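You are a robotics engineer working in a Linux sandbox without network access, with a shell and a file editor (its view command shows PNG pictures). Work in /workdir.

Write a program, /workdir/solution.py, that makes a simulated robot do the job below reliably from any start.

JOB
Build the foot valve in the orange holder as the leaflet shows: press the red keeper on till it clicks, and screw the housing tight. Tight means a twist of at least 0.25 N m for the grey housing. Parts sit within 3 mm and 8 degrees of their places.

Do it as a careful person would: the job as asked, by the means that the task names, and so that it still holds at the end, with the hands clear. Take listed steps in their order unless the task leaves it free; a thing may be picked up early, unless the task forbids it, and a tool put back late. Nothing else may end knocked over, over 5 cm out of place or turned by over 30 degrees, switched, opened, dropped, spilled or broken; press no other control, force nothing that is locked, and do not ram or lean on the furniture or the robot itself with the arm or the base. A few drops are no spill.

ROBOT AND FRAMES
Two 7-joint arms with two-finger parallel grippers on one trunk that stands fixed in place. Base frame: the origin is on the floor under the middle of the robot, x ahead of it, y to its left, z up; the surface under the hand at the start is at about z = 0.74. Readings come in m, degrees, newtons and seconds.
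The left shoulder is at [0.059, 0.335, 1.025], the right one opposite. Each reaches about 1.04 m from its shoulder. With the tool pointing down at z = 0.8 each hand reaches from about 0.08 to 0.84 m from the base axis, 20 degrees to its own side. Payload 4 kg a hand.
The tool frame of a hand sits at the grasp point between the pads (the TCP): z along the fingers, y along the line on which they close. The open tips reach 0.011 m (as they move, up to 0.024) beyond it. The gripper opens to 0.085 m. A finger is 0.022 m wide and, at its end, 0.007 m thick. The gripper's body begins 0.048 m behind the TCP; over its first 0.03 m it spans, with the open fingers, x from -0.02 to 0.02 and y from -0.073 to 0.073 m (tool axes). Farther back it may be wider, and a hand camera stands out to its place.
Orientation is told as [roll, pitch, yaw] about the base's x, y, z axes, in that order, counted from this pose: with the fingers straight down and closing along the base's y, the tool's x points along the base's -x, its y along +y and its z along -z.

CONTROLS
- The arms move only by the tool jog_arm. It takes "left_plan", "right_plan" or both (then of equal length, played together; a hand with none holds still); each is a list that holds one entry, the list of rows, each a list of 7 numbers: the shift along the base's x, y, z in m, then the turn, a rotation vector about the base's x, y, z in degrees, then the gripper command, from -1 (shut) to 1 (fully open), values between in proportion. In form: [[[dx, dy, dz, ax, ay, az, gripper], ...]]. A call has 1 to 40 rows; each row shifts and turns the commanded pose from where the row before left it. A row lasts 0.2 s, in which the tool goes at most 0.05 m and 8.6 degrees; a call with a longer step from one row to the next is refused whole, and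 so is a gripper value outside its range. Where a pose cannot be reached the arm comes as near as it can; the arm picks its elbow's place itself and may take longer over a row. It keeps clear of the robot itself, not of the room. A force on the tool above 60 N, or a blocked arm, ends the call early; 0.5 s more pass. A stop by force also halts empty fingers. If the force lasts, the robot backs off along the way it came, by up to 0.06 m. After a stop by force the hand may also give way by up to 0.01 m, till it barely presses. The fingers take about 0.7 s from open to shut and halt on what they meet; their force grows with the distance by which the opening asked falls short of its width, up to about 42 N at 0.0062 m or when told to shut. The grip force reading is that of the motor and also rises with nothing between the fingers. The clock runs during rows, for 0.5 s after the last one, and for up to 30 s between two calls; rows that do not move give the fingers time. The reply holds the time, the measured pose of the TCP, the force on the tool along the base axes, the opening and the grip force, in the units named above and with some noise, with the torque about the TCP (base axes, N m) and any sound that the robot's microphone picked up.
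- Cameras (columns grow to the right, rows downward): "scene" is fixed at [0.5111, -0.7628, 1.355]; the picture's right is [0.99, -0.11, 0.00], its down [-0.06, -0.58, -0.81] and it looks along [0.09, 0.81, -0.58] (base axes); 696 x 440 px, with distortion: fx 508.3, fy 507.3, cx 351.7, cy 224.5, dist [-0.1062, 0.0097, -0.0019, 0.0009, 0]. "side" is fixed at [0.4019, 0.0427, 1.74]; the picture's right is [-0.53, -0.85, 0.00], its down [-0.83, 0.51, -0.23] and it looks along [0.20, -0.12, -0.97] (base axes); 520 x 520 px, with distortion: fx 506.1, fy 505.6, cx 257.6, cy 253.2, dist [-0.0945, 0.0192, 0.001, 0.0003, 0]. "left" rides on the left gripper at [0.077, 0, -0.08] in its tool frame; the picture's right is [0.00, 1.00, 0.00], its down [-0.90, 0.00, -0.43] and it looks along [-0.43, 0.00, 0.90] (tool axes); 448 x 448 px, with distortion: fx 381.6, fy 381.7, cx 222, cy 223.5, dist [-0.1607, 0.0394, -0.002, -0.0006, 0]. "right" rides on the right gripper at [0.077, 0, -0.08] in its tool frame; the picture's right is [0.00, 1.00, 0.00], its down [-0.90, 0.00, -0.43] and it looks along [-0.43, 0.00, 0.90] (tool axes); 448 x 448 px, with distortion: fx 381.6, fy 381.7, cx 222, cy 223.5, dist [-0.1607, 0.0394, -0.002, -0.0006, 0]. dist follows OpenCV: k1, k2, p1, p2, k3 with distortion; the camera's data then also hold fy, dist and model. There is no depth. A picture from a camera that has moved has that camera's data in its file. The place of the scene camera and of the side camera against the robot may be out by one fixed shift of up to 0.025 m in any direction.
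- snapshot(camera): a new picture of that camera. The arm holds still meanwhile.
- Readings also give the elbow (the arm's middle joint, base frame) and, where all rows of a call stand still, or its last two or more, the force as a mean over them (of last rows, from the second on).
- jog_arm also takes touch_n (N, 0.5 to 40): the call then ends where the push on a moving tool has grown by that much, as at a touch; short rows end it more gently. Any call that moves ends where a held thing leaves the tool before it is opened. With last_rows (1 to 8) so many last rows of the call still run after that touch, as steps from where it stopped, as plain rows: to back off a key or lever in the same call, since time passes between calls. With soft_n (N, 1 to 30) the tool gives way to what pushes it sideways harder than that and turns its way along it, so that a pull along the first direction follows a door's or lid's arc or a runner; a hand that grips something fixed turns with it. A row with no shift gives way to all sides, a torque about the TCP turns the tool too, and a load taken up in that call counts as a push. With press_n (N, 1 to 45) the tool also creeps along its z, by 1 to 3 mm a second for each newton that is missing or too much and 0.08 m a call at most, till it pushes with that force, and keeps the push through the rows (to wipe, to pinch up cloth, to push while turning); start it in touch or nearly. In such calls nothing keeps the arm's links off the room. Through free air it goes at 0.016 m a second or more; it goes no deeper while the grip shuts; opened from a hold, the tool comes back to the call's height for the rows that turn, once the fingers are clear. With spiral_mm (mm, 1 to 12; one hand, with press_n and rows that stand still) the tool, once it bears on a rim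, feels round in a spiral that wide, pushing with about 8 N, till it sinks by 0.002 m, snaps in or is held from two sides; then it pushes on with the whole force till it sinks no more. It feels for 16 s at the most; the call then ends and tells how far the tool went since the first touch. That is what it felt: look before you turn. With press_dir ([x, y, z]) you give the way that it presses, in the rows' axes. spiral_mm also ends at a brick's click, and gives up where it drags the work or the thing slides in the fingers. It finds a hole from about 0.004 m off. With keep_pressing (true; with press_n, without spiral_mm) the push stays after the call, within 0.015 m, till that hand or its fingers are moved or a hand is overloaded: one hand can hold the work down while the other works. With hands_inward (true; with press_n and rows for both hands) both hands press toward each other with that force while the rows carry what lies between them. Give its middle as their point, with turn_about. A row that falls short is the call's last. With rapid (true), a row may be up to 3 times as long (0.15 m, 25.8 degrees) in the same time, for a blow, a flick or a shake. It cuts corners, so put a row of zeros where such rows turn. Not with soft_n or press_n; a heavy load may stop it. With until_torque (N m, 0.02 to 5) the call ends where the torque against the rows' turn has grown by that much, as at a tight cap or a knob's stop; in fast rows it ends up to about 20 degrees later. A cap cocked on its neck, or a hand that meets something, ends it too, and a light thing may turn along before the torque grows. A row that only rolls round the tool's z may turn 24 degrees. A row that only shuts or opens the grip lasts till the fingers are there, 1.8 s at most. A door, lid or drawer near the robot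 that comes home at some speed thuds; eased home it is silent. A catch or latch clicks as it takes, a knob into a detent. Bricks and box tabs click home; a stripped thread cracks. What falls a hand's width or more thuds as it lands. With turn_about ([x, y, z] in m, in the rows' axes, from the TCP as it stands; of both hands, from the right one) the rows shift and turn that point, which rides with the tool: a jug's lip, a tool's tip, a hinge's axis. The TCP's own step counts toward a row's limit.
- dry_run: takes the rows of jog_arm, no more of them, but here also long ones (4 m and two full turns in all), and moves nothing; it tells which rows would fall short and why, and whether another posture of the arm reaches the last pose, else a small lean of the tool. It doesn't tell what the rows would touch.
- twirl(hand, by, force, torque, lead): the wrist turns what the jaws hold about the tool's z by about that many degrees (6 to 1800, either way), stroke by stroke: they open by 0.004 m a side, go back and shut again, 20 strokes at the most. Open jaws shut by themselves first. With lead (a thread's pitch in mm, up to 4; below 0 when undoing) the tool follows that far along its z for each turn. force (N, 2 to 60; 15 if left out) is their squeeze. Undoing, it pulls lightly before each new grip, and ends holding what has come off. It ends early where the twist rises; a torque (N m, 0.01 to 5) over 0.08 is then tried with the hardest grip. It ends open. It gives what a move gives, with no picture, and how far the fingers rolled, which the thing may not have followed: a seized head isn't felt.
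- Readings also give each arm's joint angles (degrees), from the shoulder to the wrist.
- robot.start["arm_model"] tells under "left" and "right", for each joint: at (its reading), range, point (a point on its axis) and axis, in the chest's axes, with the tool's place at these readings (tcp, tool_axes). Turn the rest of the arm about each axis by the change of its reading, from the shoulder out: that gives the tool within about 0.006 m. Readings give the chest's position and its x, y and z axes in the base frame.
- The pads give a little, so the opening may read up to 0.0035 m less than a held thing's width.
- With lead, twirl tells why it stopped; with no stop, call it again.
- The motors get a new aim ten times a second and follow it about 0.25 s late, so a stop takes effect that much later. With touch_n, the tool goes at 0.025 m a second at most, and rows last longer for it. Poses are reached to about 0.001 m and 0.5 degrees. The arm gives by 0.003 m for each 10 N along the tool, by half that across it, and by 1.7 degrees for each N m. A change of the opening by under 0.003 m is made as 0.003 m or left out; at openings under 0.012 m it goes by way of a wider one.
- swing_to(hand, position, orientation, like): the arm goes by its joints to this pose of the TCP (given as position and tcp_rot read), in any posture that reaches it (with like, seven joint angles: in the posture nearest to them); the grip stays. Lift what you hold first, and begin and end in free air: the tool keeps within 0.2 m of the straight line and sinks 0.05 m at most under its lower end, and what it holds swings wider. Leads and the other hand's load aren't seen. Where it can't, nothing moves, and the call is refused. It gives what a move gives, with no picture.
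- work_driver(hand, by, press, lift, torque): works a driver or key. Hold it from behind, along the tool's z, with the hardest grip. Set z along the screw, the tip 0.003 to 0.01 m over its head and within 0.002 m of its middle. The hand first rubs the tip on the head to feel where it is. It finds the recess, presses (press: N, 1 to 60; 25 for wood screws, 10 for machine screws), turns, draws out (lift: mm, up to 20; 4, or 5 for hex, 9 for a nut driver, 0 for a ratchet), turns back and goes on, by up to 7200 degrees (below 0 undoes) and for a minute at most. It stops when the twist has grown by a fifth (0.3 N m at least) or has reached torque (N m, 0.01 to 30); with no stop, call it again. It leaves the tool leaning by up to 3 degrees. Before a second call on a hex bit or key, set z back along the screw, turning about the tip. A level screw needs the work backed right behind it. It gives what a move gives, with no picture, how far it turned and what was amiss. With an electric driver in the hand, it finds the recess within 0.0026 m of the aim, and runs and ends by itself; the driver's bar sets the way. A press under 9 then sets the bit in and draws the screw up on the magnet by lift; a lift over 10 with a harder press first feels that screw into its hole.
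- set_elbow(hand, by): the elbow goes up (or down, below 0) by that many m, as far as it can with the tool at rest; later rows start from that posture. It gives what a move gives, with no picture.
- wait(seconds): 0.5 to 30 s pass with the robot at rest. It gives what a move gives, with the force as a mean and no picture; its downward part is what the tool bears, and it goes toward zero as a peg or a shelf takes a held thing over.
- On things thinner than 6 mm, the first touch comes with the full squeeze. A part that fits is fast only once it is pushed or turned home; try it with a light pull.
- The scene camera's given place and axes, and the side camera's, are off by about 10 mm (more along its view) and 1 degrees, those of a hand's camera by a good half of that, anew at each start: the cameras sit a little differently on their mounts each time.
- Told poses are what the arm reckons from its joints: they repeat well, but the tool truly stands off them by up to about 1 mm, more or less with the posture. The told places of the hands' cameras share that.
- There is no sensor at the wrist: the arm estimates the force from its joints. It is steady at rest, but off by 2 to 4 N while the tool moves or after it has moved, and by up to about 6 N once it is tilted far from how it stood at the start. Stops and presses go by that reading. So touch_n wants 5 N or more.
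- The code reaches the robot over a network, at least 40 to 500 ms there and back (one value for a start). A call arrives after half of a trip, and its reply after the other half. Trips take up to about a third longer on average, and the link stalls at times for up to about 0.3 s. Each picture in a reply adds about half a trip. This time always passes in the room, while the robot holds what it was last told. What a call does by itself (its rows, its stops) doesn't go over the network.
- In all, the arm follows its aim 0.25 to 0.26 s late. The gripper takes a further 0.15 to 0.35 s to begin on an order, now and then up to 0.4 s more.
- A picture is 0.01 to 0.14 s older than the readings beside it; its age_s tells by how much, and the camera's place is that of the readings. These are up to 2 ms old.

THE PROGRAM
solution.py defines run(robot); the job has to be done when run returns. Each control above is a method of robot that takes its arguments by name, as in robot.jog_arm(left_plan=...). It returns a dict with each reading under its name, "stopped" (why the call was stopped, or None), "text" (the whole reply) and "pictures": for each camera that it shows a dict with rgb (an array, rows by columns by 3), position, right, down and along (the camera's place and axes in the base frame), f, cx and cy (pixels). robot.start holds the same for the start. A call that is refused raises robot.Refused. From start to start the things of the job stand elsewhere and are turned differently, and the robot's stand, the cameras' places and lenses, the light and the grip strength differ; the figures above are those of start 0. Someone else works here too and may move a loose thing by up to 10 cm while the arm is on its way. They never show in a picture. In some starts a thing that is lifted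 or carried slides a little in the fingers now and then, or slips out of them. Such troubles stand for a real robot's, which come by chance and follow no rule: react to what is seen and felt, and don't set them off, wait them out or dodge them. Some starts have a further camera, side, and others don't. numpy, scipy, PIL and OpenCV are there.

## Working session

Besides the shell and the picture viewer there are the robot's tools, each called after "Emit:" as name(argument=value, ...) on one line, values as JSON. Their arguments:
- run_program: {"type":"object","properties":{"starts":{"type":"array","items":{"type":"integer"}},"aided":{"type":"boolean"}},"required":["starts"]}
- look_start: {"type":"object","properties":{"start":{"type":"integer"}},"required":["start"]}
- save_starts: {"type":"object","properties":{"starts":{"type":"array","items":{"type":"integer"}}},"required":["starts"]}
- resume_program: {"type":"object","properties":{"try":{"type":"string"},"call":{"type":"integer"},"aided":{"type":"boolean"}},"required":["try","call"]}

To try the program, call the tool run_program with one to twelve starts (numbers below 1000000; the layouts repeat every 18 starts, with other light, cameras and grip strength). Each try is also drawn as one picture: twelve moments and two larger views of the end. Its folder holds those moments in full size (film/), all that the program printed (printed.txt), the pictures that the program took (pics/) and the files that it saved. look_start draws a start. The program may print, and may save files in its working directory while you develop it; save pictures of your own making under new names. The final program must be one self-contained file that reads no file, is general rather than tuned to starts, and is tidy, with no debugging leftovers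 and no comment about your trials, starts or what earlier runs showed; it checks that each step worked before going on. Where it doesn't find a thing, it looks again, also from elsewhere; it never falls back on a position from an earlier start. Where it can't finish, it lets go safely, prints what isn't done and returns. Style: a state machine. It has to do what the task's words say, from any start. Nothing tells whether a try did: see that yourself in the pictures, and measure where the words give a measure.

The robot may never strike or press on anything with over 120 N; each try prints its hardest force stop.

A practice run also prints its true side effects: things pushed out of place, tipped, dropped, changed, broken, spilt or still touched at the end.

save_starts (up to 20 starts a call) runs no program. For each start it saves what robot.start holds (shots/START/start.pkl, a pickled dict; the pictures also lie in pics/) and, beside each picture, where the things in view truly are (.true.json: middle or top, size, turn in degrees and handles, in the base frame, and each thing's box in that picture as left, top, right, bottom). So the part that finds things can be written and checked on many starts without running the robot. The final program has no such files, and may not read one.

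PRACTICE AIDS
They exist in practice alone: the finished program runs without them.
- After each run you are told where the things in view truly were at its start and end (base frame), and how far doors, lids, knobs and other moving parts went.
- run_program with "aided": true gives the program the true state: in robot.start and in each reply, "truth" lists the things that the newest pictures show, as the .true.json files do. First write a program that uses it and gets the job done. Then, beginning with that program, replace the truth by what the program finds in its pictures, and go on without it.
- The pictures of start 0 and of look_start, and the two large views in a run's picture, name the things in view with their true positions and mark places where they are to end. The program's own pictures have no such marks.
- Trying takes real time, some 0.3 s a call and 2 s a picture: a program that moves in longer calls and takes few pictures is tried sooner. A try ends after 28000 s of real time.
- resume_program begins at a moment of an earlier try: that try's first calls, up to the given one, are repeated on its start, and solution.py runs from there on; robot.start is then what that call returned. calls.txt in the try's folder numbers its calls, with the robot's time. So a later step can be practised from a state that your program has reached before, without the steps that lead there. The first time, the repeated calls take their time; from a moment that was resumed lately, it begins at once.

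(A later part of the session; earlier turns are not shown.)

```bash
cd /workdir/dev; cat p6_job.py; cat hooks.py; cat mk.sh
```

```text
# ---------------------------------------------------------------- the job

SQUEEZE = 4.5 * MM                # how far under a part's width the fingers are told to go
PRESSES = (28, 38, 45)            # N on the keeper, till it clicks
TORQUE, THREAD_PITCH = 0.4, 2.0
PROBES = ((0, 0), (0, 0), (1, 0), (-1, 0), (0, 1), (0, -1), (2, 0), (-2, 0))
MOST_SETBACKS = 10


class State(Enum):
    SURVEY = auto()
    CALIBRATE = auto()
    TAKE_STOCK = auto()
    LOCATE = auto()
    PICK = auto()
    SET_DOWN = auto()
    INSERT = auto()
    SCREW = auto()
    INSPECT = auto()
    CLICK = auto()
    NEXT_PART = auto()
    RECOVER = auto()
    FINISH = auto()
    END = auto()


class Job:
    """The state machine. Each state is the method of its name, which returns the next state."""

    def __init__(self, robot):
        self.robot, self.bench = robot, Bench()
        self.hands = [Hand(robot, name) for name in ('left', 'right')]
        self.todo = list(PARTS)
        self.state, self.surveys, self.views = State.SURVEY, 0, []
        self.grasp = None
        self.setbacks, self.misses, self.failed = 0, 0, []

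    @property
    def part(self):
        return self.todo[0]

    def run(self):
        while self.state is not State.END:
            try:
                self.state = getattr(self, self.state.name.lower())()
            except (Setback, self.robot.Refused) as setback:
                self.state = self.after(setback)

    def after(self, setback):
        if self.state is State.FINISH:
            return State.END
        print(f'Setback with the {self.part.name}: {setback}')
        if isinstance(setback, Slipped) and self.grasp:
            self.lose_sight(self.grasp.hand.tool(self.grasp.hold.p))
        self.setbacks += 1
        return State.RECOVER if self.setbacks <= MOST_SETBACKS else State.FINISH

    # ------------------------------------------------------------ moving and looking

    def load(self, hand):
        """Points, in tool axes, that bound the hand and what it holds."""
        points = corners(hand_boxes(min(hand.asked, hand.opening), max(hand.asked, hand.opening)))
        if self.grasp and self.grasp.hand is hand:
            return np.vstack([points, self.grasp.hold(self.part.shape.skin)])
        return points

    def route(self, hand, goal):
        load = self.load(hand)
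        return hand.route(hand.aim, goal, lambda pose: self.bench.aloft(pose, load))

    def go(self, hand, goal):
        """Go to the goal over everything, by way of a fresh posture if the arm can't do so as it is."""
        step = 0.035 if not self.grasp else 0.012 if self.part is O_RING else 0.025
        poses = self.route(hand, goal)
        if not hand.can_follow(poses):
            hand.follow([poses[0]], step)
            hand.rise(max(0, hand.home.p[2] - hand.aim.p[2]), step)
            hand.swing(hand.home)
            poses = self.route(hand, goal)
            if not hand.can_follow(poses):
                raise Setback(f'the {hand.name} arm does not reach')
        hand.follow(poses, step)

    def travel(self, hand, goal):
        for other in self.hands:
            if other is not hand and np.linalg.norm(other.aim.p - other.home.p) > 0.02:
                self.go(other, other.home)
        self.go(hand, goal)

    def vantage(self, hands, point, distance, used=()):
        """A hand and a pose from which its camera sees the point, in another way than from the used ones."""
        options, cover = [], [item for item in self.bench.cover()
                              if np.linalg.norm((item[0].shape.middle(item[1]) - point)[:2]) > 0.02]
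        for hand, yaw, lean in itertools.product(hands, range(0, 360, 30), (25, 10, 0, -15, -30)):
            pose = tool_pose(point, yaw, lean)
            camera = pose @ hand.mount
            pose = pose.moved(point - distance * camera.axis - camera.p)
            lift = self.bench.aloft(pose, self.load(hand)).p - pose.p
            pose = pose.moved(camera.axis * lift[2] / camera.axis[2])
            strain = max(hand.strain(pose), 0.8)
            if strain < 0.95 and self.bench.before_leaflet(pose(self.load(hand))) > 0.02:
                novelty = min([2] + [min(1, angle(camera.axis, (other @ hand.mount).axis) / 35)
                                     + min(1, np.linalg.norm(rotvec(pose.R @ other.R.T)) / 120) for other in used])
                cost = (2 * strain + abs(lean) / 100 + hand.turning(pose) + np.linalg.norm(pose.p - hand.aim.p)
                        + hidden(point[None], pose(hand.mount.p), cover)[0] - novelty)
                options.append((cost, hand, pose))
        if not options:
            raise Setback('there is no way to look at it')
        return min(options, key=lambda item: item[0])[1:]

    def study(self, point, distance, used=()):
        """Two views of the point from places side by side."""
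        hand, pose = self.vantage(self.hands, point, distance, used)
        self.travel(hand, pose)
        first = hand.look()
        sides = [pose.moved(side * 0.38 * distance * pose.R[:, 1]) for side in (1, -1)]
        self.go(hand, hand.within_reach(self.bench.aloft(min(sides, key=hand.strain), self.load(hand))))
        return [first, hand.look()]

    def lose_sight(self, place):
        """Nothing is held any more; the part is thought to be somewhere about the place."""
        self.grasp = None
        self.bench.loose[self.part] = self.part.shape.resting(place, TABLE)

    def check_hold(self, view, felt=False):
        """See how the part sits between the fingers."""
        score, hold = in_hand(self.part, self.grasp.hold, self.grasp.grip, view, felt)
        if score < LIKELY:
            raise Setback('it is not seen between the fingers')
        self.grasp = self.grasp._replace(hold=hold)

    def let_go(self):
        """Open the fingers and lift them clear; the part's pose as it was let go."""
        grasp, self.grasp = self.grasp, None
        pose = grasp.hand.tool @ grasp.hold
        grasp.hand.grip(grasp.opening)
        self.lift_clear(grasp.hand)
        return pose

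    def lift_clear(self, hand):
        clear = self.bench.aloft(hand.aim, self.load(hand))
        hand.rise(0.015, 5 * MM)
        hand.rise(max(0, clear.p[2] - hand.aim.p[2]), 0.012)

    # ------------------------------------------------------------ getting to know the bench

    def survey(self):
        """Photograph the whole table; each further time from somewhat other places."""
        shift = np.array([(0, 0, 0), (-0.03, -0.06, -0.03), (0.02, 0.05, 0.03)][self.surveys % 3])
        for hand in self.hands if not self.surveys else ():
            hand.swing(hand.home)
        self.surveys, self.views = self.surveys + 1, []
        for hand in self.hands:
            for x, y in ((0.44, 0.33), (0.67, 0.33), (0.67, 0.1), (0.44, 0.1)):
                self.travel(hand, hand.within_reach(tool_pose([x, hand.side * y, 1.0] + shift, 180, -25)))
                self.views.append((hand, hand.look()))
        return State.TAKE_STOCK if self.bench.built else State.CALIBRATE

    def calibrate(self):
        """Find the holder, and from several views of it how each camera really sits on its hand."""
        views = [view for hand, view in self.views]
        self.bench.leaflet = find_leaflet(views)
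        sighted = [(rating(HOLDER, pose, [view]), pose) for view in views if (pose := self.bench.find(HOLDER, [view]))]
        if not sighted:
            raise Setback('the holder is not found')
        holder = max(sighted, key=lambda item: item[0])[1]
        own = {hand: [view for owner, view in self.views if owner is hand] for hand in self.hands}
        for hand in self.hands:
            used = []
            for distance in (0.19, 0.19, 0.26, 0.19, 0.26):
                used.append(self.vantage([hand], holder.p, distance, used)[1])
                self.travel(hand, used[-1])
                own[hand].append(hand.look())
        holder, mounts = calibrate(holder, list(own.values()))
        for hand, mount in zip(self.hands, mounts):
            hand.mount = mount
            if rating(HOLDER, holder, [view.remounted(mount) for view in own[hand]]) < LIKELY:
                raise Setback(f'the {hand.name} camera does not agree on where the holder is')
        self.bench.built[HOLDER] = holder
        return State.TAKE_STOCK

    def take_stock(self):
        """Find the loose parts in the survey's pictures, the big ones first."""
        views = [view.remounted(hand.mount) for hand, view in self.views]
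        self.bench.loose.clear()
        for part in sorted(self.todo, key=lambda part: -part.shape.bulk):
            if pose := self.bench.find(part, views):
                self.bench.note(part, pose)
        if self.part not in self.bench.loose:
            raise Setback('it is not found')
        return State.LOCATE

    def locate(self):
        """Look closely at the part, and farther round if it is not where it was."""
        part, bench = self.part, self.bench
        if part not in bench.loose:
            return State.SURVEY
        point, used = part.shape.middle(bench.loose[part]), []
        for distance in (0.21, 0.3, 0.21, 0.21):
            views = self.study(point, distance, used)
            pose = bench.find(part, views)
            if not pose and distance > 0.21:
                break
            used = [] if pose else [views[0].tool]
            if pose:
                bench.note(part, pose)
                point, former = part.shape.middle(pose), point
                if distance == 0.21 and np.linalg.norm(point - former) < 0.02:
                    return State.PICK
        bench.refuted.append((part, point))
        del bench.loose[part]
        raise Setback('it is not where it seemed to be')

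    # ------------------------------------------------------------ handling a part

    def pick(self):
        part, bench = self.part, self.bench
        rest, grasp = bench.loose[part], Planner(bench, self.hands, part).pick(self.failed)
        if not grasp:
            raise Setback('there is no way to take it')
        hand, tool = grasp.hand, grasp.tool(rest)
        self.failed.append((hand, tool.R))
        hand.grip(grasp.opening)
        height = rest(part.shape.skin)[:, 2].max() + 0.02 - tool(self.load(hand))[:, 2].min()
        self.travel(hand, hand.within_reach(tool.moved(UP * height)))
        view = hand.look()
        score, seen = confirm(part, Trace(view, part, rest).search(2 * MM, UP)[1], [view], bench.cover(part))
        if score < 0.8 * LIKELY or np.linalg.norm(part.shape.middle(seen) - part.shape.middle(rest)) > 5 * MM:
            self.failed.pop()
            raise Setback('it has moved')
        tool = grasp.tool(seen if angle(seen.axis, rest.axis) < 20 else rest)
        hand.follow([tool.moved(UP * (height - 0.012))], 0.01)
        if hand.sink(height - 0.012) and hand.tool.p[2] > tool.p[2] + 2 * MM:
            raise Setback('the fingers met something on the way to it')
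        self.close_on(grasp)
        self.grasp = grasp._replace(hold=hand.tool.inverse() @ seen if angle(seen.axis, rest.axis) < 20 else grasp.hold)
        self.grasp.hold.p[1] -= self.grasp.hold(UP * grasp.grip.height * MM)[1]
        del bench.loose[part]
        self.lift_clear(hand)
        self.check_hold(hand.look())
        self.failed.pop()
        self.misses = 0
        return State.INSERT

    def close_on(self, grasp):
        hand, width = grasp.hand, grasp.grip.width * MM
        hand.grip(width - (3.5 * MM if self.part is O_RING else SQUEEZE))
        if self.part is O_RING:
            self.ease_grip(hand)
        elif not -3 * MM < hand.opening - width < 2 * MM:
            hand.grip(grasp.opening)
            raise Setback(f'the fingers closed to {hand.opening / MM:.0f} mm')

    @staticmethod
    def ease_grip(hand):
        """Find the opening at which the fingers just hold the ring, so that it stays round."""
        touching = hand.opening
        asked = touching - 0.4 * MM
        for _ in range(14):
            hand.grip(touching + 4 * MM)
            hand.grip(asked)
            if 0.3 <= hand.squeeze <= 0.9:
                return
            asked += math.copysign(0.1 * MM, hand.squeeze - 0.6)
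        hand.grip(touching + 0.012)
        raise Setback('no light hold on it is found')

    def set_down(self):
        """Put the held part on a clear spot, from where it can be taken anew."""
        hand, part = self.grasp.hand, self.part
        tool = Planner(self.bench, self.hands, part).setting_down(self.grasp)[1]
        if not tool:
            raise Setback('there is no way to put it down')
        goal = tool @ self.grasp.hold
        self.travel(hand, tool.moved(0.03 * UP))
        self.check_hold(hand.look())
        held = hand.tool @ self.grasp.hold
        tool = self.grasp.tool(Pose(goal.p, align(held.axis, goal.axis) @ held.R))
        hand.follow([tool.moved(8 * MM * UP)], 0.01)
        hand.sink(0.014)
        self.bench.loose[part] = goal
        self.let_go()
        return State.LOCATE

    def lookout(self, tool):
        """A pose over the fitting pose from which the camera sees both the held part and its place."""
        hand, part, base = self.grasp.hand, self.part, self.part.fit.base
        points = self.bench.built[base](base.shape.skin)
        points = points[points[:, 2] > points[:, 2].max() - 8 * MM]
        tool = tool.moved(UP * max(0, self.bench.aloft(tool, self.load(hand)).p[2] - tool.p[2]))
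        across = tool.R[:, 1]
        poses = [hand.within_reach(tool.moved(ahead * cross(UP, across) + aside * across))
                 for ahead, aside in itertools.product((0, -0.015, -0.03, -0.045, 0.03), (0, 0.03, -0.03))]

        def merit(pose):
            view = self.views[0][1].placed(pose, hand.opening, hand.mount)
            seen = view.shows(points) & ~hidden(points, view.camera.p, [(part, pose @ self.grasp.hold)])
            return seen.mean() - 4 * np.linalg.norm(pose.p - tool.p)

        return max(poses, key=merit)

    def insert(self):
        """Hold the part over its place, measure the one against the other, and lower it in."""
        hand, part, bench, fit = self.grasp.hand, self.part, self.bench, self.part.fit
        tool = Planner(bench, self.hands, part).fitting(self.grasp)[1]
        if not tool or self.misses == len(PROBES):
            return State.SET_DOWN
        self.travel(hand, self.lookout(tool))
        view = hand.look()
        self.check_hold(view, felt=self.misses > 0)
        held, known = hand.tool @ self.grasp.hold, bench.built[fit.base]
        base = refine(fit.base, known, [view], bench.cover(fit.base) + [(part, held)], place=1.5, height=0.3,
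                      tilt=1 if fit.base is SEAT else 0.01)
        entry = base @ known.inverse() @ bench.place_of(part, fit.entry)
        axes = align(held.axis, UP) @ held.R
        if part.keyed:
            axes = turn(UP, wrap(heading(entry.R[:, 0]) - heading(axes[:, 0]), 60)) @ axes
        ahead, aside = np.array(PROBES[self.misses]) * MM
        across = hand.tool.R[:, 1]
        tool = self.grasp.tool(Pose(entry.p + ahead * cross(UP, across) + aside * across, axes))
        over = tool.moved(UP * (hand.aim.p[2] - tool.p[2]))
        start = max(5 * MM, 3 * MM + (tool @ self.grasp.hold).p[2] - tool(self.load(hand))[:, 2].min())
        hand.follow([hand.within_reach(over), tool.moved(UP * start)], 0.01)
        if not hand.sink(start + 4 * MM, step=MM):
            hand.sink((fit.entry - fit.home - 1) * MM, step=2 * MM)
        held = hand.tool @ self.grasp.hold
        if held.p[2] > bench.place_of(part, fit.engaged).p[2]:
            felt = held.moved(UP * (entry.p[2] - 0.8 * MM - held.p[2]))
            self.grasp, self.misses = self.grasp._replace(hold=hand.tool.inverse() @ felt), self.misses + 1
            self.lift_clear(hand)
            return State.INSERT
        if part is HOUSING:
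            return State.SCREW
        bench.built[part] = bench.place_of(part, fit.home)
        self.let_go()
        return State.INSPECT

    def screw(self):
        """Turn the housing down its thread till it resists with the full torque, twice over."""
        hand, tight = self.grasp.hand, 0
        self.bench.built[HOUSING] = self.bench.place_of(HOUSING, HOUSING.fit.entry)
        grasp, self.grasp = self.grasp, None
        for _ in range(6):
            reply = hand.read(self.robot.twirl(hand=hand.name, by=1080, force=25, torque=TORQUE,
                                               lead=THREAD_PITCH), fresh=True)
            tight = tight + 1 if 'rose to the torque' in (reply['stopped'] or '') else 0
            if tight == 2:
                break
        hand.asked = max(hand.opening, grasp.opening)
        self.lift_clear(hand)
        if tight < 2:
            self.lose_sight(self.bench.built.pop(HOUSING).p)
            raise Setback('it does not get tight')
        return State.INSPECT

    def inspect(self):
        """See that the part sits in its place."""
        part, bench, fit = self.part, self.bench, self.part.fit
        views = self.study(part.shape.middle(bench.place_of(part, fit.home)), 0.19)
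        cover = bench.cover(part)
        guess = max((bench.place_of(part, height) for height in np.arange(fit.home, fit.entry + 2, 2)),
                    key=lambda pose: rating(part, pose, views, cover, MM))
        pose = refine(part, guess, views, cover, place=1, height=1.5, tilt=2)
        high = (pose.p[2] - bench.place_of(part, fit.home).p[2]) / MM
        if rating(part, pose, views, cover) < LIKELY or high > 2.5:
            self.lose_sight(bench.built.pop(part).p)
            raise Setback('it does not sit in its place')
        bench.built[part] = pose
        return State.CLICK if part is KEEPER else State.NEXT_PART

    def click(self):
        """Press the keeper home with the shut fingertips."""
        top = self.bench.built[KEEPER](UP * KEEPER.shape.height)
        tools = [tool_pose(top + UP * fingertip(0), yaw) for yaw in range(0, 360, 30)]
        hand, tool = min(itertools.product(self.hands, tools),
                         key=lambda item: item[0].effort(item[1]) + item[0].turning(item[1]) + item[0].strain(item[1]))
        hand.grip(0)
        self.travel(hand, tool.moved(8 * MM * UP))
        hand.sink(0.014, step=2 * MM)
        clicked = any(hand.jog([STILL] * 8, press_n=force).get('heard') for force in PRESSES)
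        hand.back_off()
        self.lift_clear(hand)
        if not clicked:
            raise Setback('it does not click')
        return State.NEXT_PART

    def next_part(self):
        self.todo.pop(0)
        self.setbacks, self.failed = 0, []
        return State.LOCATE if self.todo else State.FINISH

    # ------------------------------------------------------------ trouble, and the end

    def recover(self):
        """Get the hands clear, and take the work up where things now stand."""
        for hand in self.hands:
            if self.bench.aloft(hand.aim, self.load(hand)).p[2] > hand.aim.p[2] + 5 * MM:
                self.lift_clear(hand)
        if self.grasp:
            hand = self.grasp.hand
            if hand.opening > hand.asked + 1.5 * MM:
                return State.SET_DOWN if self.setbacks % 2 == 0 else State.INSERT
            self.lose_sight(hand.tool(self.grasp.hold.p))
        if self.part in self.bench.built:
            return State.INSPECT
        return State.LOCATE

    def finish(self):
        """Leave nothing in the hands, move them away and tell how far the job has got."""
        if self.todo:
            print('Not done: ' + ', '.join(part.name for part in self.todo))
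        else:
            print('The foot valve is built: the keeper has clicked and the housing is tight.')
        if self.grasp:
            self.set_down()
        for hand in self.hands:
            self.go(hand, hand.home)
        return State.END


def run(robot):
    Job(robot).run()


# ======================= dev hooks
import pickle, time, traceback
np.set_printoptions(precision=1,suppress=True,linewidth=200)
LOG=[]; CUR={'job':None,'calls':0,'t':0,'truth':{}}
def _tag():
    j=CUR['job']; return (j.part.name if j.todo else '-')+'/'+j.state.name
class Spy:
    def __init__(s,r): s.r=r; s.start=r.start; s.Refused=r.Refused
    def __getattr__(s,n):
        def call(**k):
            r=getattr(s.r,n)(**k); CUR['calls']+=1; CUR['t']=r.get('time',CUR['t']); CUR['last']=r
            if n=='snapshot': CUR['pic']=r['pictures'][k['camera']]; CUR['truth']={t['name']:t for t in r.get('truth',[])}
            if r.get('heard'): print('    heard',r['heard'])
            if r.get('stopped') and 'as much as was asked' not in r['stopped']: print('    stop:',r['stopped'][:200])
            if n=='dry_run' and 'fall short' in r['text']: print('    dry:',r['text'][:260].replace('\n',' '))
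            if n=='twirl': print('    twirl',r.get('fingers rolled'),r[k['hand']+'_position'])
            return r
        return call
def _true(part):
    for n,t in CUR['truth'].items():
        if n.endswith(part.name): return t
def _err(part,pose):
    t=_true(part)
    return '' if not t or pose is None else 'err %s tilt %.0f/%s'%((part.shape.middle(pose)-t['centre'])*1e3,angle(pose.axis,UP),t['tilt'])
_look=Hand.look
def look(h):
    v=_look(h); j=CUR['job']; p=dict(CUR['pic'])
    LOG.append((_tag(),h.name,p,(h.tool.p,h.tool.R),h.opening,(h.mount.p,h.mount.R),CUR['truth'],
      {k:{a.name:(b.p,b.R) for a,b in d.items()} for k,d in(('built',j.bench.built),('loose',j.bench.loose))},j.grasp and (j.grasp.hold.p,j.grasp.hold.R,j.grasp.grip[:])))
    return v
Hand.look=look
_sink=Hand.sink
def sink(h,depth,**k):
    z=h.aim.p.copy(); r=_sink(h,depth,**k); j=CUR['job']
    print('    sink',r,'went %.1f of %.1f'%((z[2]-h.tool.p[2])*1e3,depth*1e3),'side',(h.tool.p-z)[:2]*1e3,'bottom %.1f'%((h.tool@j.grasp.hold).p[2]*1e3-750) if j.grasp else '','F',h.force); return r
Hand.sink=sink
_follow=Hand.follow
def follow(h,poses,*a,**k):
    try: return _follow(h,poses,*a,**k)
    except Setback:
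        print('    HELD',(h.tool.p-poses[-1].p)*1e3,rotvec(h.tool.R@poses[-1].R.T),'at',h.tool.p*1e3,h.angles(h.tool),'F',h.force,CUR['last'].get(h.name+'_joint angles'),CUR['last']['text'][:150].replace('\n',' ')); raise
Hand.follow=follow
_inh=in_hand
def in_hand(part,hold,grip,view,felt=False):
    s,h=_inh(part,hold,grip,view,felt); g=UP*grip.height*MM
    print('    in-hand #%d %.2f'%(len(LOG)-1,s),(h(g)-hold(g))*1e3,rotvec(h.R@hold.R.T),_err(part,view.tool@h)); return s,h
_find=Bench.find
def find(b,part,views):
    p=_find(b,part,views)
    if part is not HOLDER: print('    find #%d'%(len(LOG)-1),part.name,p and ('%.2f'%rating(part,p,views,b.cover(part)),np.round(part.shape.middle(p)*1e3).tolist(),round(angle(p.axis,UP))),_err(part,p) if len(views)==2 else '')
    return p
Bench.find=find
_refine=refine
def refine(part,pose,views,cover=(),**k):
    p=_refine(part,pose,views,cover,**k)
    if 'place' in k:
        z=CUR['job'].bench.built[HOLDER]; print('    refine #%d'%(len(LOG)-1),part.name,'%.2f'%rating(part,p,views,cover),'moved',(part.shape.middle(p)-part.shape.middle(pose))*1e3,'at',(p.p-z.p)*1e3,'tilt %.1f'%angle(p.axis,UP),_err(part,p))
    return p
_pick=Planner.pick
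def pick(P,failed):
    g=_pick(P,failed)
    if g: print('    plan',g.hand.name,'w',g.grip.width,'open %.0f'%(g.opening*1e3),g.hand.angles(g.tool(P.bench.loose[P.part])),'phi %.0f'%g.lean)
    return g
Planner.pick=pick
_close=Job.close_on
def close_on(j,g):
    c=CUR['calls']; _close(j,g); print('    closed %.1f force %.1f calls %d'%(g.hand.opening*1e3,g.hand.squeeze,CUR['calls']-c))
Job.close_on=close_on
def _wrap(name):
    f=getattr(Job,name)
    def g(j):
        print('%s call %d t %.0f cpu %.0f'%(_tag(),CUR['calls'],CUR['t'],time.process_time()),flush=True)
        r=f(j)
        if name=='calibrate': print('    holder',j.bench.built[HOLDER].p*1e3,*[np.r_[(h.mount.p-CAMERA_MOUNT.p)*1e3,rotvec(h.mount.R@CAMERA_MOUNT.R.T)] for h in j.hands])
        return r
    setattr(Job,name,g)
for _s in State:
    if _s is not State.END: _wrap(_s.name.lower())
def run(robot):
    j=CUR['job']=Job(Spy(robot))
    try: j.run()
    except Exception: print('CRASH',traceback.format_exc())
    finally:
        for l in LOG: l[2]['rgb']=cv2.imencode('.png',np.ascontiguousarray(l[2]['rgb']))[1]
        pickle.dump(LOG,open('log.pkl','wb'))
#!/bin/sh
cd /workdir; if [ "$1" = final ]; then cat dev/p[0-9]*.py > solution.py; else cat dev/p[0-9]*.py dev/hooks.py > solution.py; fi; python -c "import solution" && rm -rf __pycache__
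```

Emit:
run_program(starts=[0,1,2,4,5,6], aided=true)

```text
start 0: the program ran to its end; ended at 549 s after 429 calls; force stops 0; side effects: none; picture: runs/026_start0/film.png
truly, at the start (base frame, m): blue strainer middle [0.503, -0.02, 0.769], turned 80.0 degrees; stemmed seat middle [0.798, -0.114, 0.764], turned 73.0 degrees; rubber disc middle [0.592, 0.197, 0.761], turned -88.0 degrees; brass flange middle [0.718, 0.003, 0.764], turned -89.0 degrees; steel spring middle [0.613, -0.216, 0.747], turned -152.0 degrees; black o-ring middle [0.59, 0.271, 0.761], turned -88.0 degrees; red keeper middle [0.719, -0.107, 0.764], turned -89.0 degrees; grey housing middle [0.758, -0.338, 0.766], turned 47.0 degrees; short bobbin strip middle [0.591, 0.234, 0.751], turned -88.0 degrees; long bobbin strip middle [0.719, -0.052, 0.751], turned -89.0 degrees
truly, at the end (base frame, m): blue strainer middle [0.618, 0.05, 0.779], turned 90.0 degrees; stemmed seat middle [0.619, 0.05, 0.826], turned 65.0 degrees; rubber disc middle [0.619, 0.05, 0.816], turned -95.0 degrees; brass flange middle [0.619, 0.049, 0.824], turned -92.0 degrees; steel spring middle [0.62, 0.049, 0.836], turned -153.0 degrees; black o-ring middle [0.59, 0.271, 0.761], turned -88.0 degrees; red keeper middle [0.738, -0.31, 0.749], turned 135.0 degrees; grey housing middle [0.758, -0.338, 0.766], turned 47.0 degrees; short bobbin strip middle [0.591, 0.234, 0.751], turned -88.0 degrees
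call 343 t 472 cpu 44
keeper/TAKE_STOCK call 371 t 502 cpu 44
    find #80 housing ('1.11', [757.0, -338.0, 766.0], 90) 
    find #80 o-ring ('1.21', [589.0, 272.0, 761.0], 0) 
    find #80 keeper ('1.34', [737.0, -311.0, 749.0], 90) 
keeper/LOCATE call 371 t 502 cpu 48
    find #82 keeper ('1.44', [738.0, -311.0, 749.0], 90) err [-0.4 -0.9 -0.1] tilt 90/90
keeper/PICK call 377 t 510 cpu 48
Setback with the keeper: there is no way to take it
keeper/RECOVER call 377 t 510 cpu 49
keeper/LOCATE call 377 t 510 cpu 49
    find #84 keeper ('1.44', [737.0, -311.0, 749.0], 90) err [-0.5 -0.8 -0.1] tilt 90/90
keeper/PICK call 383 t 514 cpu 50
Setback with the keeper: there is no way to take it
keeper/RECOVER call 383 t 514 cpu 50
keeper/LOCATE call 383 t 514 cpu 50
    find #86 keeper ('1.44', [738.0, -311.0, 749.0], 90) err [-0.4 -1.  -0.1] tilt 90/90
keeper/PICK call 389 t 519 cpu 51
Setback with the keeper: there is no way to take it
keeper/RECOVER call 389 t 519 cpu 51
keeper/LOCATE call 389 t 519 cpu 51
    find #88 keeper ('1.44', [738.0, -311.0, 749.0], 90) err [-0.5 -0.7 -0.1] tilt 90/90
keeper/PICK call 395 t 523 cpu 52
Setback with the keeper: there is no way to take it
keeper/RECOVER call 395 t 523 cpu 52
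keeper/LOCATE call 395 t 523 cpu 52
    find #90 keeper ('1.43', [737.0, -311.0, 749.0], 90) err [-0.7 -1.  -0.1] tilt 90/90
keeper/PICK call 401 t 527 cpu 53
Setback with the keeper: there is no way to take it
keeper/RECOVER call 401 t 527 cpu 53
keeper/LOCATE call 401 t 527 cpu 53
    find #92 keeper ('1.43', [737.0, -311.0, 749.0], 90) err [-0.5 -0.6 -0.1] tilt 90/90
keeper/PICK call 407 t 531 cpu 54
Setback with the keeper: there is no way to take it
keeper/RECOVER call 407 t 531 cpu 54
keeper/LOCATE call 407 t 531 cpu 54
    find #94 keeper ('1.44', [738.0, -311.0, 749.0], 90) err [-0.4 -0.8 -0.1] tilt 90/90
keeper/PICK call 413 t 535 cpu 55
Setback with the keeper: there is no way to take it
keeper/RECOVER call 413 t 535 cpu 55
keeper/LOCATE call 413 t 535 cpu 55
    find #96 keeper ('1.43', [737.0, -311.0, 749.0], 90) err [-0.5 -0.9 -0.1] tilt 90/90
keeper/PICK call 419 t 540 cpu 56
Setback with the keeper: there is no way to take it
keeper/RECOVER call 419 t 540 cpu 56
keeper/LOCATE call 419 t 540 cpu 56
    find #98 keeper ('1.43', [737.0, -311.0, 749.0], 90) err [-0.6 -0.9 -0.1] tilt 90/90
keeper/PICK call 425 t 544 cpu 57
Setback with the keeper: there is no way to take it
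keeper/FINISH call 425 t 544 cpu 57
Not done: keeper, o-ring, housing

start 1: the program ran to its end; ended at 748 s after 600 calls; force stops 0; side effects: none; picture: runs/026_start1/film.png
truly, at the start (base frame, m): blue strainer middle [0.39, -0.079, 0.769], turned 180.0 degrees; stemmed seat middle [0.686, -0.154, 0.764], turned -43.0 degrees; rubber disc middle [0.549, 0.13, 0.761], turned -76.0 degrees; brass flange middle [0.608, -0.124, 0.764], turned -106.0 degrees; steel spring middle [0.457, -0.271, 0.747], turned 78.0 degrees; black o-ring middle [0.532, 0.203, 0.761], turned -76.0 degrees; red keeper middle [0.578, -0.23, 0.764], turned -106.0 degrees; grey housing middle [0.41, -0.375, 0.766], turned -41.0 degrees; short bobbin strip middle [0.541, 0.166, 0.751], turned -76.0 degrees; long bobbin strip middle [0.593, -0.177, 0.751], turned -106.0 degrees
truly, at the end (base frame, m): 
.0, 782.0], 180) 
    find #76 housing None 
    find #78 housing None 
Setback with the housing: it is not where it seemed to be
housing/RECOVER call 342 t 480 cpu 51
housing/LOCATE call 342 t 480 cpu 51
housing/SURVEY call 342 t 480 cpu 51
housing/TAKE_STOCK call 370 t 506 cpu 52
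    find #86 housing None 
Setback with the housing: it is not found
housing/RECOVER call 370 t 506 cpu 53
housing/LOCATE call 370 t 506 cpu 53
housing/SURVEY call 370 t 506 cpu 53
housing/TAKE_STOCK call 398 t 533 cpu 53
    find #94 housing None 
Setback with the housing: it is not found
housing/RECOVER call 398 t 533 cpu 56
housing/LOCATE call 398 t 533 cpu 56
housing/SURVEY call 398 t 533 cpu 56
housing/TAKE_STOCK call 426 t 563 cpu 56
    find #102 housing None 
Setback with the housing: it is not found
housing/RECOVER call 426 t 563 cpu 57
housing/LOCATE call 426 t 563 cpu 57
housing/SURVEY call 426 t 563 cpu 57
housing/TAKE_STOCK call 454 t 592 cpu 57
    find #110 housing None 
Setback with the housing: it is not found
housing/RECOVER call 454 t 592 cpu 58
housing/LOCATE call 454 t 592 cpu 58
housing/SURVEY call 454 t 592 cpu 58
    dry: right hand would fall short: row 2 (row 2: joint 1 at its end (1 is at the shoulder); short by 0.024 m and 0.0 degrees; another posture of the arm reaches the last pose)
Setback with the housing: it found no way there; nothing moved
housing/RECOVER call 479 t 615 cpu 58
housing/LOCATE call 479 t 615 cpu 58
housing/SURVEY call 479 t 615 cpu 58
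housing/TAKE_STOCK call 507 t 644 cpu 58
    find #124 housing None 
Setback with the housing: it is not found
housing/RECOVER call 507 t 644 cpu 60
housing/LOCATE call 507 t 644 cpu 60
housing/SURVEY call 507 t 644 cpu 60
housing/TAKE_STOCK call 535 t 673 cpu 60
    find #132 housing None 
Setback with the housing: it is not found
housing/RECOVER call 535 t 673 cpu 61
housing/LOCATE call 535 t 673 cpu 61
housing/SURVEY call 535 t 673 cpu 61
    dry: right hand would fall short: row 2 (row 2: joint 1 at its end (1 is at the shoulder); short by 0.023 m and 0.0 degrees; another posture of the arm reaches the last pose)
housing/TAKE_STOCK call 567 t 713 cpu 61
    find #140 housing None 
Setback with the housing: it is not found
housing/RECOVER call 567 t 713 cpu 63
housing/LOCATE call 567 t 713 cpu 63
housing/SURVEY call 567 t 713 cpu 63
housing/TAKE_STOCK call 595 t 742 cpu 64
    find #148 housing None 
Setback with the housing: it is not found
housing/FINISH call 595 t 742 cpu 65
Not done: housing

start 2: the program ran to its end; ended at 690 s after 378 calls; force stops 0; side effects: none; picture: runs/026_start2/film.png
truly, at the start (base frame, m): blue strainer middle [0.667, 0.15, 0.769], turned 146.0 degrees; stemmed seat middle [0.346, -0.003, 0.764], turned -121.0 degrees; rubber disc middle [0.493, 0.186, 0.761], turned -108.0 degrees; brass flange middle [0.634, -0.049, 0.764], turned -64.0 degrees; steel spring middle [0.545, -0.06, 0.747], turned -175.0 degrees; black o-ring middle [0.517, 0.257, 0.761], turned -108.0 degrees; red keeper middle [0.683, -0.148, 0.764], turned -64.0 degrees; grey housing middle [0.491, -0.212, 0.766], turned 118.0 degrees; short bobbin strip middle [0.505, 0.222, 0.751], turned -108.0 degrees; long bobbin strip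 middle [0.659, -0.099, 0.751], turned -64.0 degrees
truly, at the end (base frame, m): blue strainer middle [0.518, 0.05, 0.779], turned 150.0 degrees; stemmed seat middle [0.519, 0.05, 0.826], turned -118.0 degrees; rubber disc middle [0.519, 0.05, 0.816], turned -104.0 degrees; brass flange middle [0.519, 0.05, 0.824], turned -53.0 degrees; steel spring middle [0.52, 0.049, 0.836], turned -178.0 degrees; black o-ring middle [0.518, 0.05, 0.798], turned -111.0 degrees; red keeper middle [0.519, 0.05, 0.85], turned -62.0 degrees; grey housing middle [0.518, 0.05, 0.842], turned -67.0 degrees; short bobbin strip middle [0.505, 0.222, 0.751], turned -108.0 degrees
. -0.  0.] [ 0.  -0.  -0.1] err [-0.3 -0.5 -0.8] tilt 0/1
    refine #64 strainer 1.24 moved [ 0.3 -0.6  0.1] at [ 0.6 -0.3 -0.1] tilt 1.0 err [ 0.2 -0.3 -0.4] tilt 1/0
    sink False went 16.1 of 15.7 side [ 0.1 -0.1] bottom 53.7 F [0.  1.3 0.4]
    sink False went 10.6 of 11.0 side [ 0.3 -0.1] bottom 43.4 F [0.2 1.5 4.2]
o-ring/INSPECT call 309 t 454 cpu 41
    refine #66 o-ring 1.13 moved [ 0.2 -0.7 -0.3] at [-0.4 -0.4 45.7] tilt 2.0 err [-0.2 -0.3 -0.4] tilt 2/0
o-ring/NEXT_PART call 315 t 458 cpu 41
housing/LOCATE call 315 t 458 cpu 41
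    find #68 housing ('1.21', [492.0, -212.0, 766.0], 90) err [0.8 0.3 0.1] tilt 90/90
housing/PICK call 323 t 466 cpu 42
    plan right w 52.2 open 70 [298.  35.   0.] phi 55
    sink False went 42.5 of 42.5 side [ 0.3 -0.7]  F [0.  0.2 1. ]
    closed 51.1 force 19.4 calls 1
    in-hand #70 0.82 [ 0.5 -0.   0.4] [0.  0.8 0.1] err [0.3 0.2 0.5] tilt 89/90
housing/INSERT call 333 t 493 cpu 50
housing/SET_DOWN call 333 t 493 cpu 50
    in-hand #71 1.08 [-0.3 -0.2 -0.3] [ 0.  -0.6  0.3] err [ 0.3 -0.6 -0.1] tilt 1/1
    sink True went 8.5 of 14.0 side [ 0.7 -0.6] bottom -10.4 F [-4.5  1.9 -1.3]
housing/LOCATE call 341 t 508 cpu 50
    find #73 housing ('1.28', [511.0, -120.0, 782.0], 0) err [ 1.1 -0.2  0.3] tilt 0/0
housing/PICK call 347 t 512 cpu 51
    plan right w 38 open 56 [330.   0.  -0.] phi 0
    sink False went 27.0 of 26.7 side [ 0.3 -0.5]  F [-1.1  0.7  0.6]
    closed 37.7 force 19.5 calls 1
    in-hand #75 1.25 [ 0.  -0.2  0. ] [ 0.  -0.3 -0.1] err [ 0.7 -0.6 -0.4] tilt 0/0
housing/INSERT call 357 t 528 cpu 52
    in-hand #76 1.25 [-0. -0. -0.] [ 0.   0.  -0.1] err [ 1.4 -0.5 -0.9] tilt 0/0
    refine #76 strainer 1.10 moved [0.7 0.  0. ] at [ 1.   0.3 -0.2] tilt 1.0 err [ 0.6  0.3 -0.4] tilt 1/0
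    sink False went 5.5 of 9.0 side [0.7 0. ] bottom 57.4 F [-0.2  0.2  6.2]
    sink True went -3.0 of 8.0 side [1.  0.3] bottom 57.4 F [0.1 0.3 1.8]
housing/SCREW call 363 t 538 cpu 52
    twirl 1010.0 [0.5188, 0.0497, 0.8886]
    stop: the twist at the wrist rose to the torque asked for
    twirl 431.0 [0.5166, 0.0498, 0.887]
    stop: the twist at the wrist rose to the torque asked for
    twirl 11.0 [0.5168, 0.0497, 0.8879]
housing/INSPECT call 368 t 681 cpu 53
    refine #78 housing 1.01 moved [ 0.4 -0.2  0.6] at [-0.4  0.3 49.5] tilt 0.4 err [-0.   0.1 -0.1] tilt 0/0
housing/NEXT_PART call 374 t 684 cpu 53
-/FINISH call 374 t 684 cpu 53
The foot valve is built: the keeper has clicked and the housing is tight.

start 4: the program ran to its end; ended at 833 s after 497 calls; force stops 0; side effects: none; picture: runs/026_start4/film.png
truly, at the start (base frame, m): blue strainer middle [0.732, -0.026, 0.769], turned -24.0 degrees; stemmed seat middle [0.573, -0.444, 0.764], turned -112.0 degrees; rubber disc middle [0.646, 0.075, 0.761], turned -80.0 degrees; brass flange middle [0.673, -0.202, 0.764], turned -96.0 degrees; steel spring middle [0.568, 0.091, 0.747], turned 66.0 degrees; black o-ring middle [0.633, 0.149, 0.761], turned -80.0 degrees; red keeper middle [0.662, -0.312, 0.764], turned -96.0 degrees; grey housing middle [0.398, -0.164, 0.766], turned 64.0 degrees; short bobbin strip middle [0.64, 0.112, 0.751], turned -80.0 degrees; long bobbin strip middle [0.667, -0.257, 0.751], turned -96.0 degrees; foot valve leaflet middle [0.932, 0.059, 0.873], turned -106.0 degrees
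truly, at the end (base frame, m): blue strainer middle [0.618, -0.05, 0.779], turned 30.0 degrees; stemmed seat middle [0.618, -0.05, 0.826], turned -119.0 degrees; rubber disc middle [0.618, -0.05, 0.816], turned 147.0 degrees; brass flange middle [0.618, -0.05, 0.824], turned -94.0 degrees; black o-ring middle [0.618, -0.05, 0.798], turned -93.0 degrees; red keeper middle [0.618, -0.05, 0.85], turned -69.0 degrees; grey housing middle [0.618, -0.05, 0.842], turned -74.0 degrees; long bobbin strip middle [0.667, -0.257, 0.751], turned -96.0 degrees
 stop: stopped in row 22 (right hand): the held thing left the tool; the commanded pose is now the measured one
    HELD [ 1.8  3.  21.5] [ 0.9 -0.9 -0.1] at [448.3 -47.9 833.4] [300.2 -54.3   1.9] F [1.9 0.8 3.4] [-20.6, 66.4, -49.8, 91.5, -9.0, 52.4, 114.8] time: 622.2 left_position: [0.3794, 0.4192, 0.9995] left_tcp_rot: [0.0, 0.2, 179.6] left_ft_force: [1.1, 2.6, 0.1] left_wrist_torque: [-0.24, 0.46, 0.
Setback with the housing: it slipped from the fingers
housing/RECOVER call 434 t 622 cpu 72
housing/LOCATE call 436 t 625 cpu 72
    find #98 housing ('1.04', [437.0, -49.0, 782.0], 0) err [0.8 0.6 0.3] tilt 0/0
housing/PICK call 442 t 630 cpu 73
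    plan right w 38 open 56 [330.   0.  -0.] phi 0
    sink False went 27.4 of 26.7 side [ 0.1 -0.1]  F [-0.1 -0.7  0.9]
    closed 37.9 force 19.4 calls 1
    in-hand #100 1.06 [-0.2 -0.3 -0.2] [ 0.2 -0.6 -0.1] err [ 0.6 -0.5 -1. ] tilt 1/0
housing/INSERT call 452 t 645 cpu 74
housing/SET_DOWN call 452 t 645 cpu 74
    in-hand #101 1.07 [-0.  0. -0.] [ 0.2 -0.2  0.2] err [ 1.  -0.4 -0.9] tilt 0/1
    sink True went 8.5 of 14.0 side [0.5 0.4] bottom -10.5 F [-0.2 -1.3  2.6]
housing/LOCATE call 460 t 656 cpu 74
    find #103 housing ('1.06', [440.0, -39.0, 782.0], 0) err [-0.   0.8  0.3] tilt 0/0
housing/PICK call 466 t 659 cpu 75
    plan right w 38 open 56 [330.   0.   0.] phi 0
    sink False went 27.2 of 26.7 side [ 0.2 -0.6]  F [ 0.6 -0.4  1.3]
    closed 37.9 force 19.9 calls 1
    in-hand #105 1.02 [-0.  -0.2 -0. ] [ 0.1 -0.3 -0. ] err [ 0.2  0.  -0.3] tilt 0/0
housing/INSERT call 476 t 674 cpu 76
    in-hand #106 1.01 [-0. -0. -0.] [ 0.2 -0.6  0.1] err [ 0.8 -0.2 -0.3] tilt 1/0
    refine #106 strainer 1.08 moved [0.4 0.  0. ] at [ 0.9 -0.3 -0.4] tilt 0.5 err [ 0.9  0.1 -0.7] tilt 1/0
    sink False went 5.6 of 9.0 side [0.3 0.3] bottom 57.4 F [-1.2 -0.6  5.4]
    sink True went -2.9 of 8.0 side [0.4 0.1] bottom 57.4 F [-0.4  0.2  1.5]
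housing/SCREW call 482 t 684 cpu 76
    twirl 1020.0 [0.6186, -0.0521, 0.8878]
    stop: the twist at the wrist rose to the torque asked for
    twirl 425.0 [0.6184, -0.0512, 0.8865]
    stop: the twist at the wrist rose to the torque asked for
    twirl 2.0 [0.6181, -0.0509, 0.8866]
housing/INSPECT call 487 t 826 cpu 76
    refine #108 housing 0.95 moved [ 0.3 -0.3  0.3] at [ 0.5 -0.7 49.3] tilt 0.2 err [ 0.6 -0.2 -0.3] tilt 0/0
housing/NEXT_PART call 493 t 828 cpu 77
-/FINISH call 493 t 828 cpu 77
The foot valve is built: the keeper has clicked and the housing is tight.

start 5: the program ran to its end; ended at 763 s after 376 calls; force stops 0; side effects: none; picture: runs/026_start5/film.png
truly, at the start (base frame, m): blue strainer middle [0.684, 0.029, 0.769], turned 108.0 degrees; stemmed seat middle [0.57, -0.15, 0.764], turned -118.0 degrees; rubber disc middle [0.633, 0.168, 0.761], turned -126.0 degrees; brass flange middle [0.646, -0.055, 0.764], turned -71.0 degrees; steel spring middle [0.697, -0.125, 0.755], turned 106.0 degrees; black o-ring middle [0.678, 0.228, 0.761], turned -126.0 degrees; red keeper middle [0.682, -0.159, 0.764], turned -71.0 degrees; grey housing middle [0.43, -0.033, 0.766], turned -151.0 degrees; short bobbin strip middle [0.656, 0.198, 0.751], turned -126.0 degrees; long bobbin strip middle [0.664, -0.107, 0.751], turned -71.0 degrees
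truly, at the end (base frame, m): blue strainer middle [0.568, 0.05, 0.779], turned 90.0 degrees; stemmed seat middle [0.568, 0.05, 0.826], turned -120.0 degrees; rubber disc middle [0.568, 0.05, 0.816], turned -134.0 degrees; brass flange middle [0.568, 0.05, 0.824], turned -74.0 degrees; steel spring middle [0.568, 0.05, 0.836], turned 105.0 degrees; black o-ring middle [0.567, 0.05, 0.798], turned -133.0 degrees; red keeper middle [0.568, 0.05, 0.85], turned -68.0 degrees; grey housing middle [0.568, 0.05, 0.842], turned 54.0 degrees; short bobbin strip middle [0.656, 0.198, 0.751], turned -126.0 degrees
0. ] [0.3 0.  0.1] err [-0.4  1.3  0.3] tilt 0/1
    refine #64 strainer 1.25 moved [-0.   0.4  0. ] at [0.7 0.1 0.2] tilt 0.7 err [-0.2  0.6 -0.1] tilt 1/0
    sink False went 15.9 of 15.8 side [ 0.1 -0.2] bottom 53.8 F [-2.1  1.1  1.1]
    sink True went 0.7 of 11.0 side [ 0.4 -0.4] bottom 53.3 F [-1.1  2.2 -0.1]
o-ring/INSPECT call 307 t 502 cpu 42
    refine #66 o-ring 1.14 moved [ 0.5  0.3 -0.3] at [ 0.6 -0.1 45.7] tilt 1.6 err [-0.9  0.4 -0.4] tilt 2/0
o-ring/NEXT_PART call 313 t 506 cpu 43
housing/LOCATE call 313 t 506 cpu 43
    find #68 housing ('1.22', [429.0, -33.0, 766.0], 90) err [-0.5  0.5  0.1] tilt 90/90
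housing/PICK call 319 t 511 cpu 44
    plan left w 52.2 open 70 [28.3 35.  -0. ] phi 55
    sink False went 42.5 of 42.5 side [-0.6 -0.1]  F [-0.4  1.3 -1.3]
    closed 51.2 force 20.6 calls 1
    in-hand #70 0.93 [ 0.7 -0.3  0.5] [0.  0.9 0.2] err [-0.7 -0.6 -0.1] tilt 89/90
housing/INSERT call 329 t 542 cpu 52
housing/SET_DOWN call 329 t 542 cpu 52
    in-hand #71 1.01 [-0.8  0.1 -0.6] [-0.  -1.5  0.1] err [-0.6 -0.1  0.2] tilt 1/1
    sink True went 7.0 of 14.0 side [-0.5 -0.8] bottom -9.0 F [-2.   1.6  1.7]
housing/LOCATE call 337 t 558 cpu 52
    find #73 housing ('1.18', [404.0, 39.0, 782.0], 0) err [-0.3 -0.   0.4] tilt 0/0
housing/PICK call 343 t 563 cpu 54
    plan right w 38 open 56 [180.  -0.  -0.] phi 0
    sink False went 27.4 of 26.7 side [0.6 0. ]  F [-0.9 -1.9  0.7]
    closed 37.8 force 19.7 calls 1
    in-hand #75 1.07 [-0.  -0.1 -0. ] [ 0.1 -0.5  0.2] err [-0.9  0.   0.1] tilt 0/0
housing/INSERT call 355 t 588 cpu 54
    in-hand #76 1.20 [ 0.1 -0.   0.1] [0.  0.2 0.4] err [-1.  -0.4 -0.6] tilt 0/1
    refine #76 strainer 0.98 moved [ 0.8 -0.8 -0. ] at [ 1.5 -1.   0.1] tilt 0.7 err [ 0.7 -0.6 -0.1] tilt 1/0
    sink False went 5.6 of 9.0 side [-0.1  0.7] bottom 57.3 F [-2.7 -0.9  5.3]
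    sink True went -3.1 of 8.0 side [0.6 0.7] bottom 57.5 F [-1.5 -0.6  1.3]
housing/SCREW call 361 t 600 cpu 55
    twirl 860.0 [0.568, 0.0515, 0.8881]
    stop: the twist at the wrist rose to the torque asked for
    twirl 606.0 [0.567, 0.0503, 0.8858]
    stop: the twist at the wrist rose to the torque asked for
    twirl 23.0 [0.5662, 0.0509, 0.8862]
housing/INSPECT call 366 t 752 cpu 55
    refine #78 housing 1.08 moved [-0.4  0.3  0. ] at [-0.1 -0.1 49. ] tilt 0.4 err [-0.8  0.5 -0.6] tilt 0/0
housing/NEXT_PART call 372 t 756 cpu 55
-/FINISH call 372 t 756 cpu 55
The foot valve is built: the keeper has clicked and the housing is tight.

start 6: the program ran to its end; ended at 392 s after 283 calls; force stops 0; side effects: none; picture: runs/026_start6/film.png
truly, at the start (base frame, m): blue strainer middle [0.58, -0.014, 0.769], turned 107.0 degrees; stemmed seat middle [0.683, -0.26, 0.764], turned 1.0 degrees; rubber disc middle [0.721, 0.243, 0.761], turned -103.0 degrees; brass flange middle [0.708, -0.059, 0.764], turned -103.0 degrees; steel spring middle [0.837, 0.119, 0.747], turned 81.0 degrees; black o-ring middle [0.738, 0.316, 0.761], turned -103.0 degrees; red keeper middle [0.684, -0.166, 0.764], turned -103.0 degrees; grey housing middle [0.849, -0.009, 0.766], turned -89.0 degrees; long bobbin strip middle [0.696, -0.113, 0.751], turned -103.0 degrees; short bobbin strip middle [0.73, 0.279, 0.751], turned -103.0 degrees
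truly, at the end (base frame, m): 
1.0002] left_tcp_rot: [0.2, -0.1, -180.0] left_ft_force: [0.7, -0.4, -1.0] left_wrist_torque: [-0.14, 0.14
Setback with the flange: it slipped from the fingers
flange/RECOVER call 207 t 328 cpu 38
flange/LOCATE call 207 t 328 cpu 38
    find #47 flange None 
    find #49 flange ('1.57', [628.0, -78.0, 745.0], 180) 
    find #51 flange ('1.50', [627.0, -78.0, 745.0], 180) 
flange/PICK call 225 t 343 cpu 40
Setback with the flange: there is no way to take it
flange/RECOVER call 225 t 343 cpu 40
flange/LOCATE call 225 t 343 cpu 40
    find #53 flange ('1.48', [627.0, -78.0, 745.0], 180) 
flange/PICK call 231 t 347 cpu 41
Setback with the flange: there is no way to take it
flange/RECOVER call 231 t 347 cpu 41
flange/LOCATE call 231 t 347 cpu 41
    find #55 flange ('1.50', [627.0, -78.0, 745.0], 180) 
flange/PICK call 237 t 352 cpu 42
Setback with the flange: there is no way to take it
flange/RECOVER call 237 t 352 cpu 42
flange/LOCATE call 237 t 352 cpu 42
    find #57 flange ('1.50', [627.0, -78.0, 745.0], 180) 
flange/PICK call 243 t 357 cpu 43
Setback with the flange: there is no way to take it
flange/RECOVER call 243 t 357 cpu 43
flange/LOCATE call 243 t 357 cpu 43
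    find #59 flange ('1.49', [627.0, -78.0, 745.0], 180) 
flange/PICK call 249 t 361 cpu 44
Setback with the flange: there is no way to take it
flange/RECOVER call 249 t 361 cpu 44
flange/LOCATE call 249 t 361 cpu 44
    find #61 flange ('1.49', [627.0, -78.0, 745.0], 180) 
flange/PICK call 255 t 366 cpu 45
Setback with the flange: there is no way to take it
flange/RECOVER call 255 t 366 cpu 45
flange/LOCATE call 255 t 366 cpu 45
    find #63 flange ('1.47', [627.0, -78.0, 745.0], 180) 
flange/PICK call 261 t 371 cpu 46
Setback with the flange: there is no way to take it
flange/RECOVER call 261 t 371 cpu 46
flange/LOCATE call 261 t 371 cpu 46
    find #65 flange ('1.48', [627.0, -78.0, 745.0], 180) 
flange/PICK call 267 t 376 cpu 47
Setback with the flange: there is no way to take it
flange/RECOVER call 267 t 376 cpu 47
flange/LOCATE call 267 t 376 cpu 47
    find #67 flange ('1.47', [627.0, -78.0, 745.0], 180) 
flange/PICK call 273 t 380 cpu 48
Setback with the flange: there is no way to take it
flange/RECOVER call 273 t 380 cpu 48
flange/LOCATE call 273 t 380 cpu 48
    find #69 flange ('1.48', [627.0, -78.0, 745.0], 180) 
flange/PICK call 279 t 384 cpu 49
Setback with the flange: there is no way to take it
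flange/FINISH call 279 t 384 cpu 49
Not done: flange, spring, keeper, o-ring, housing
```

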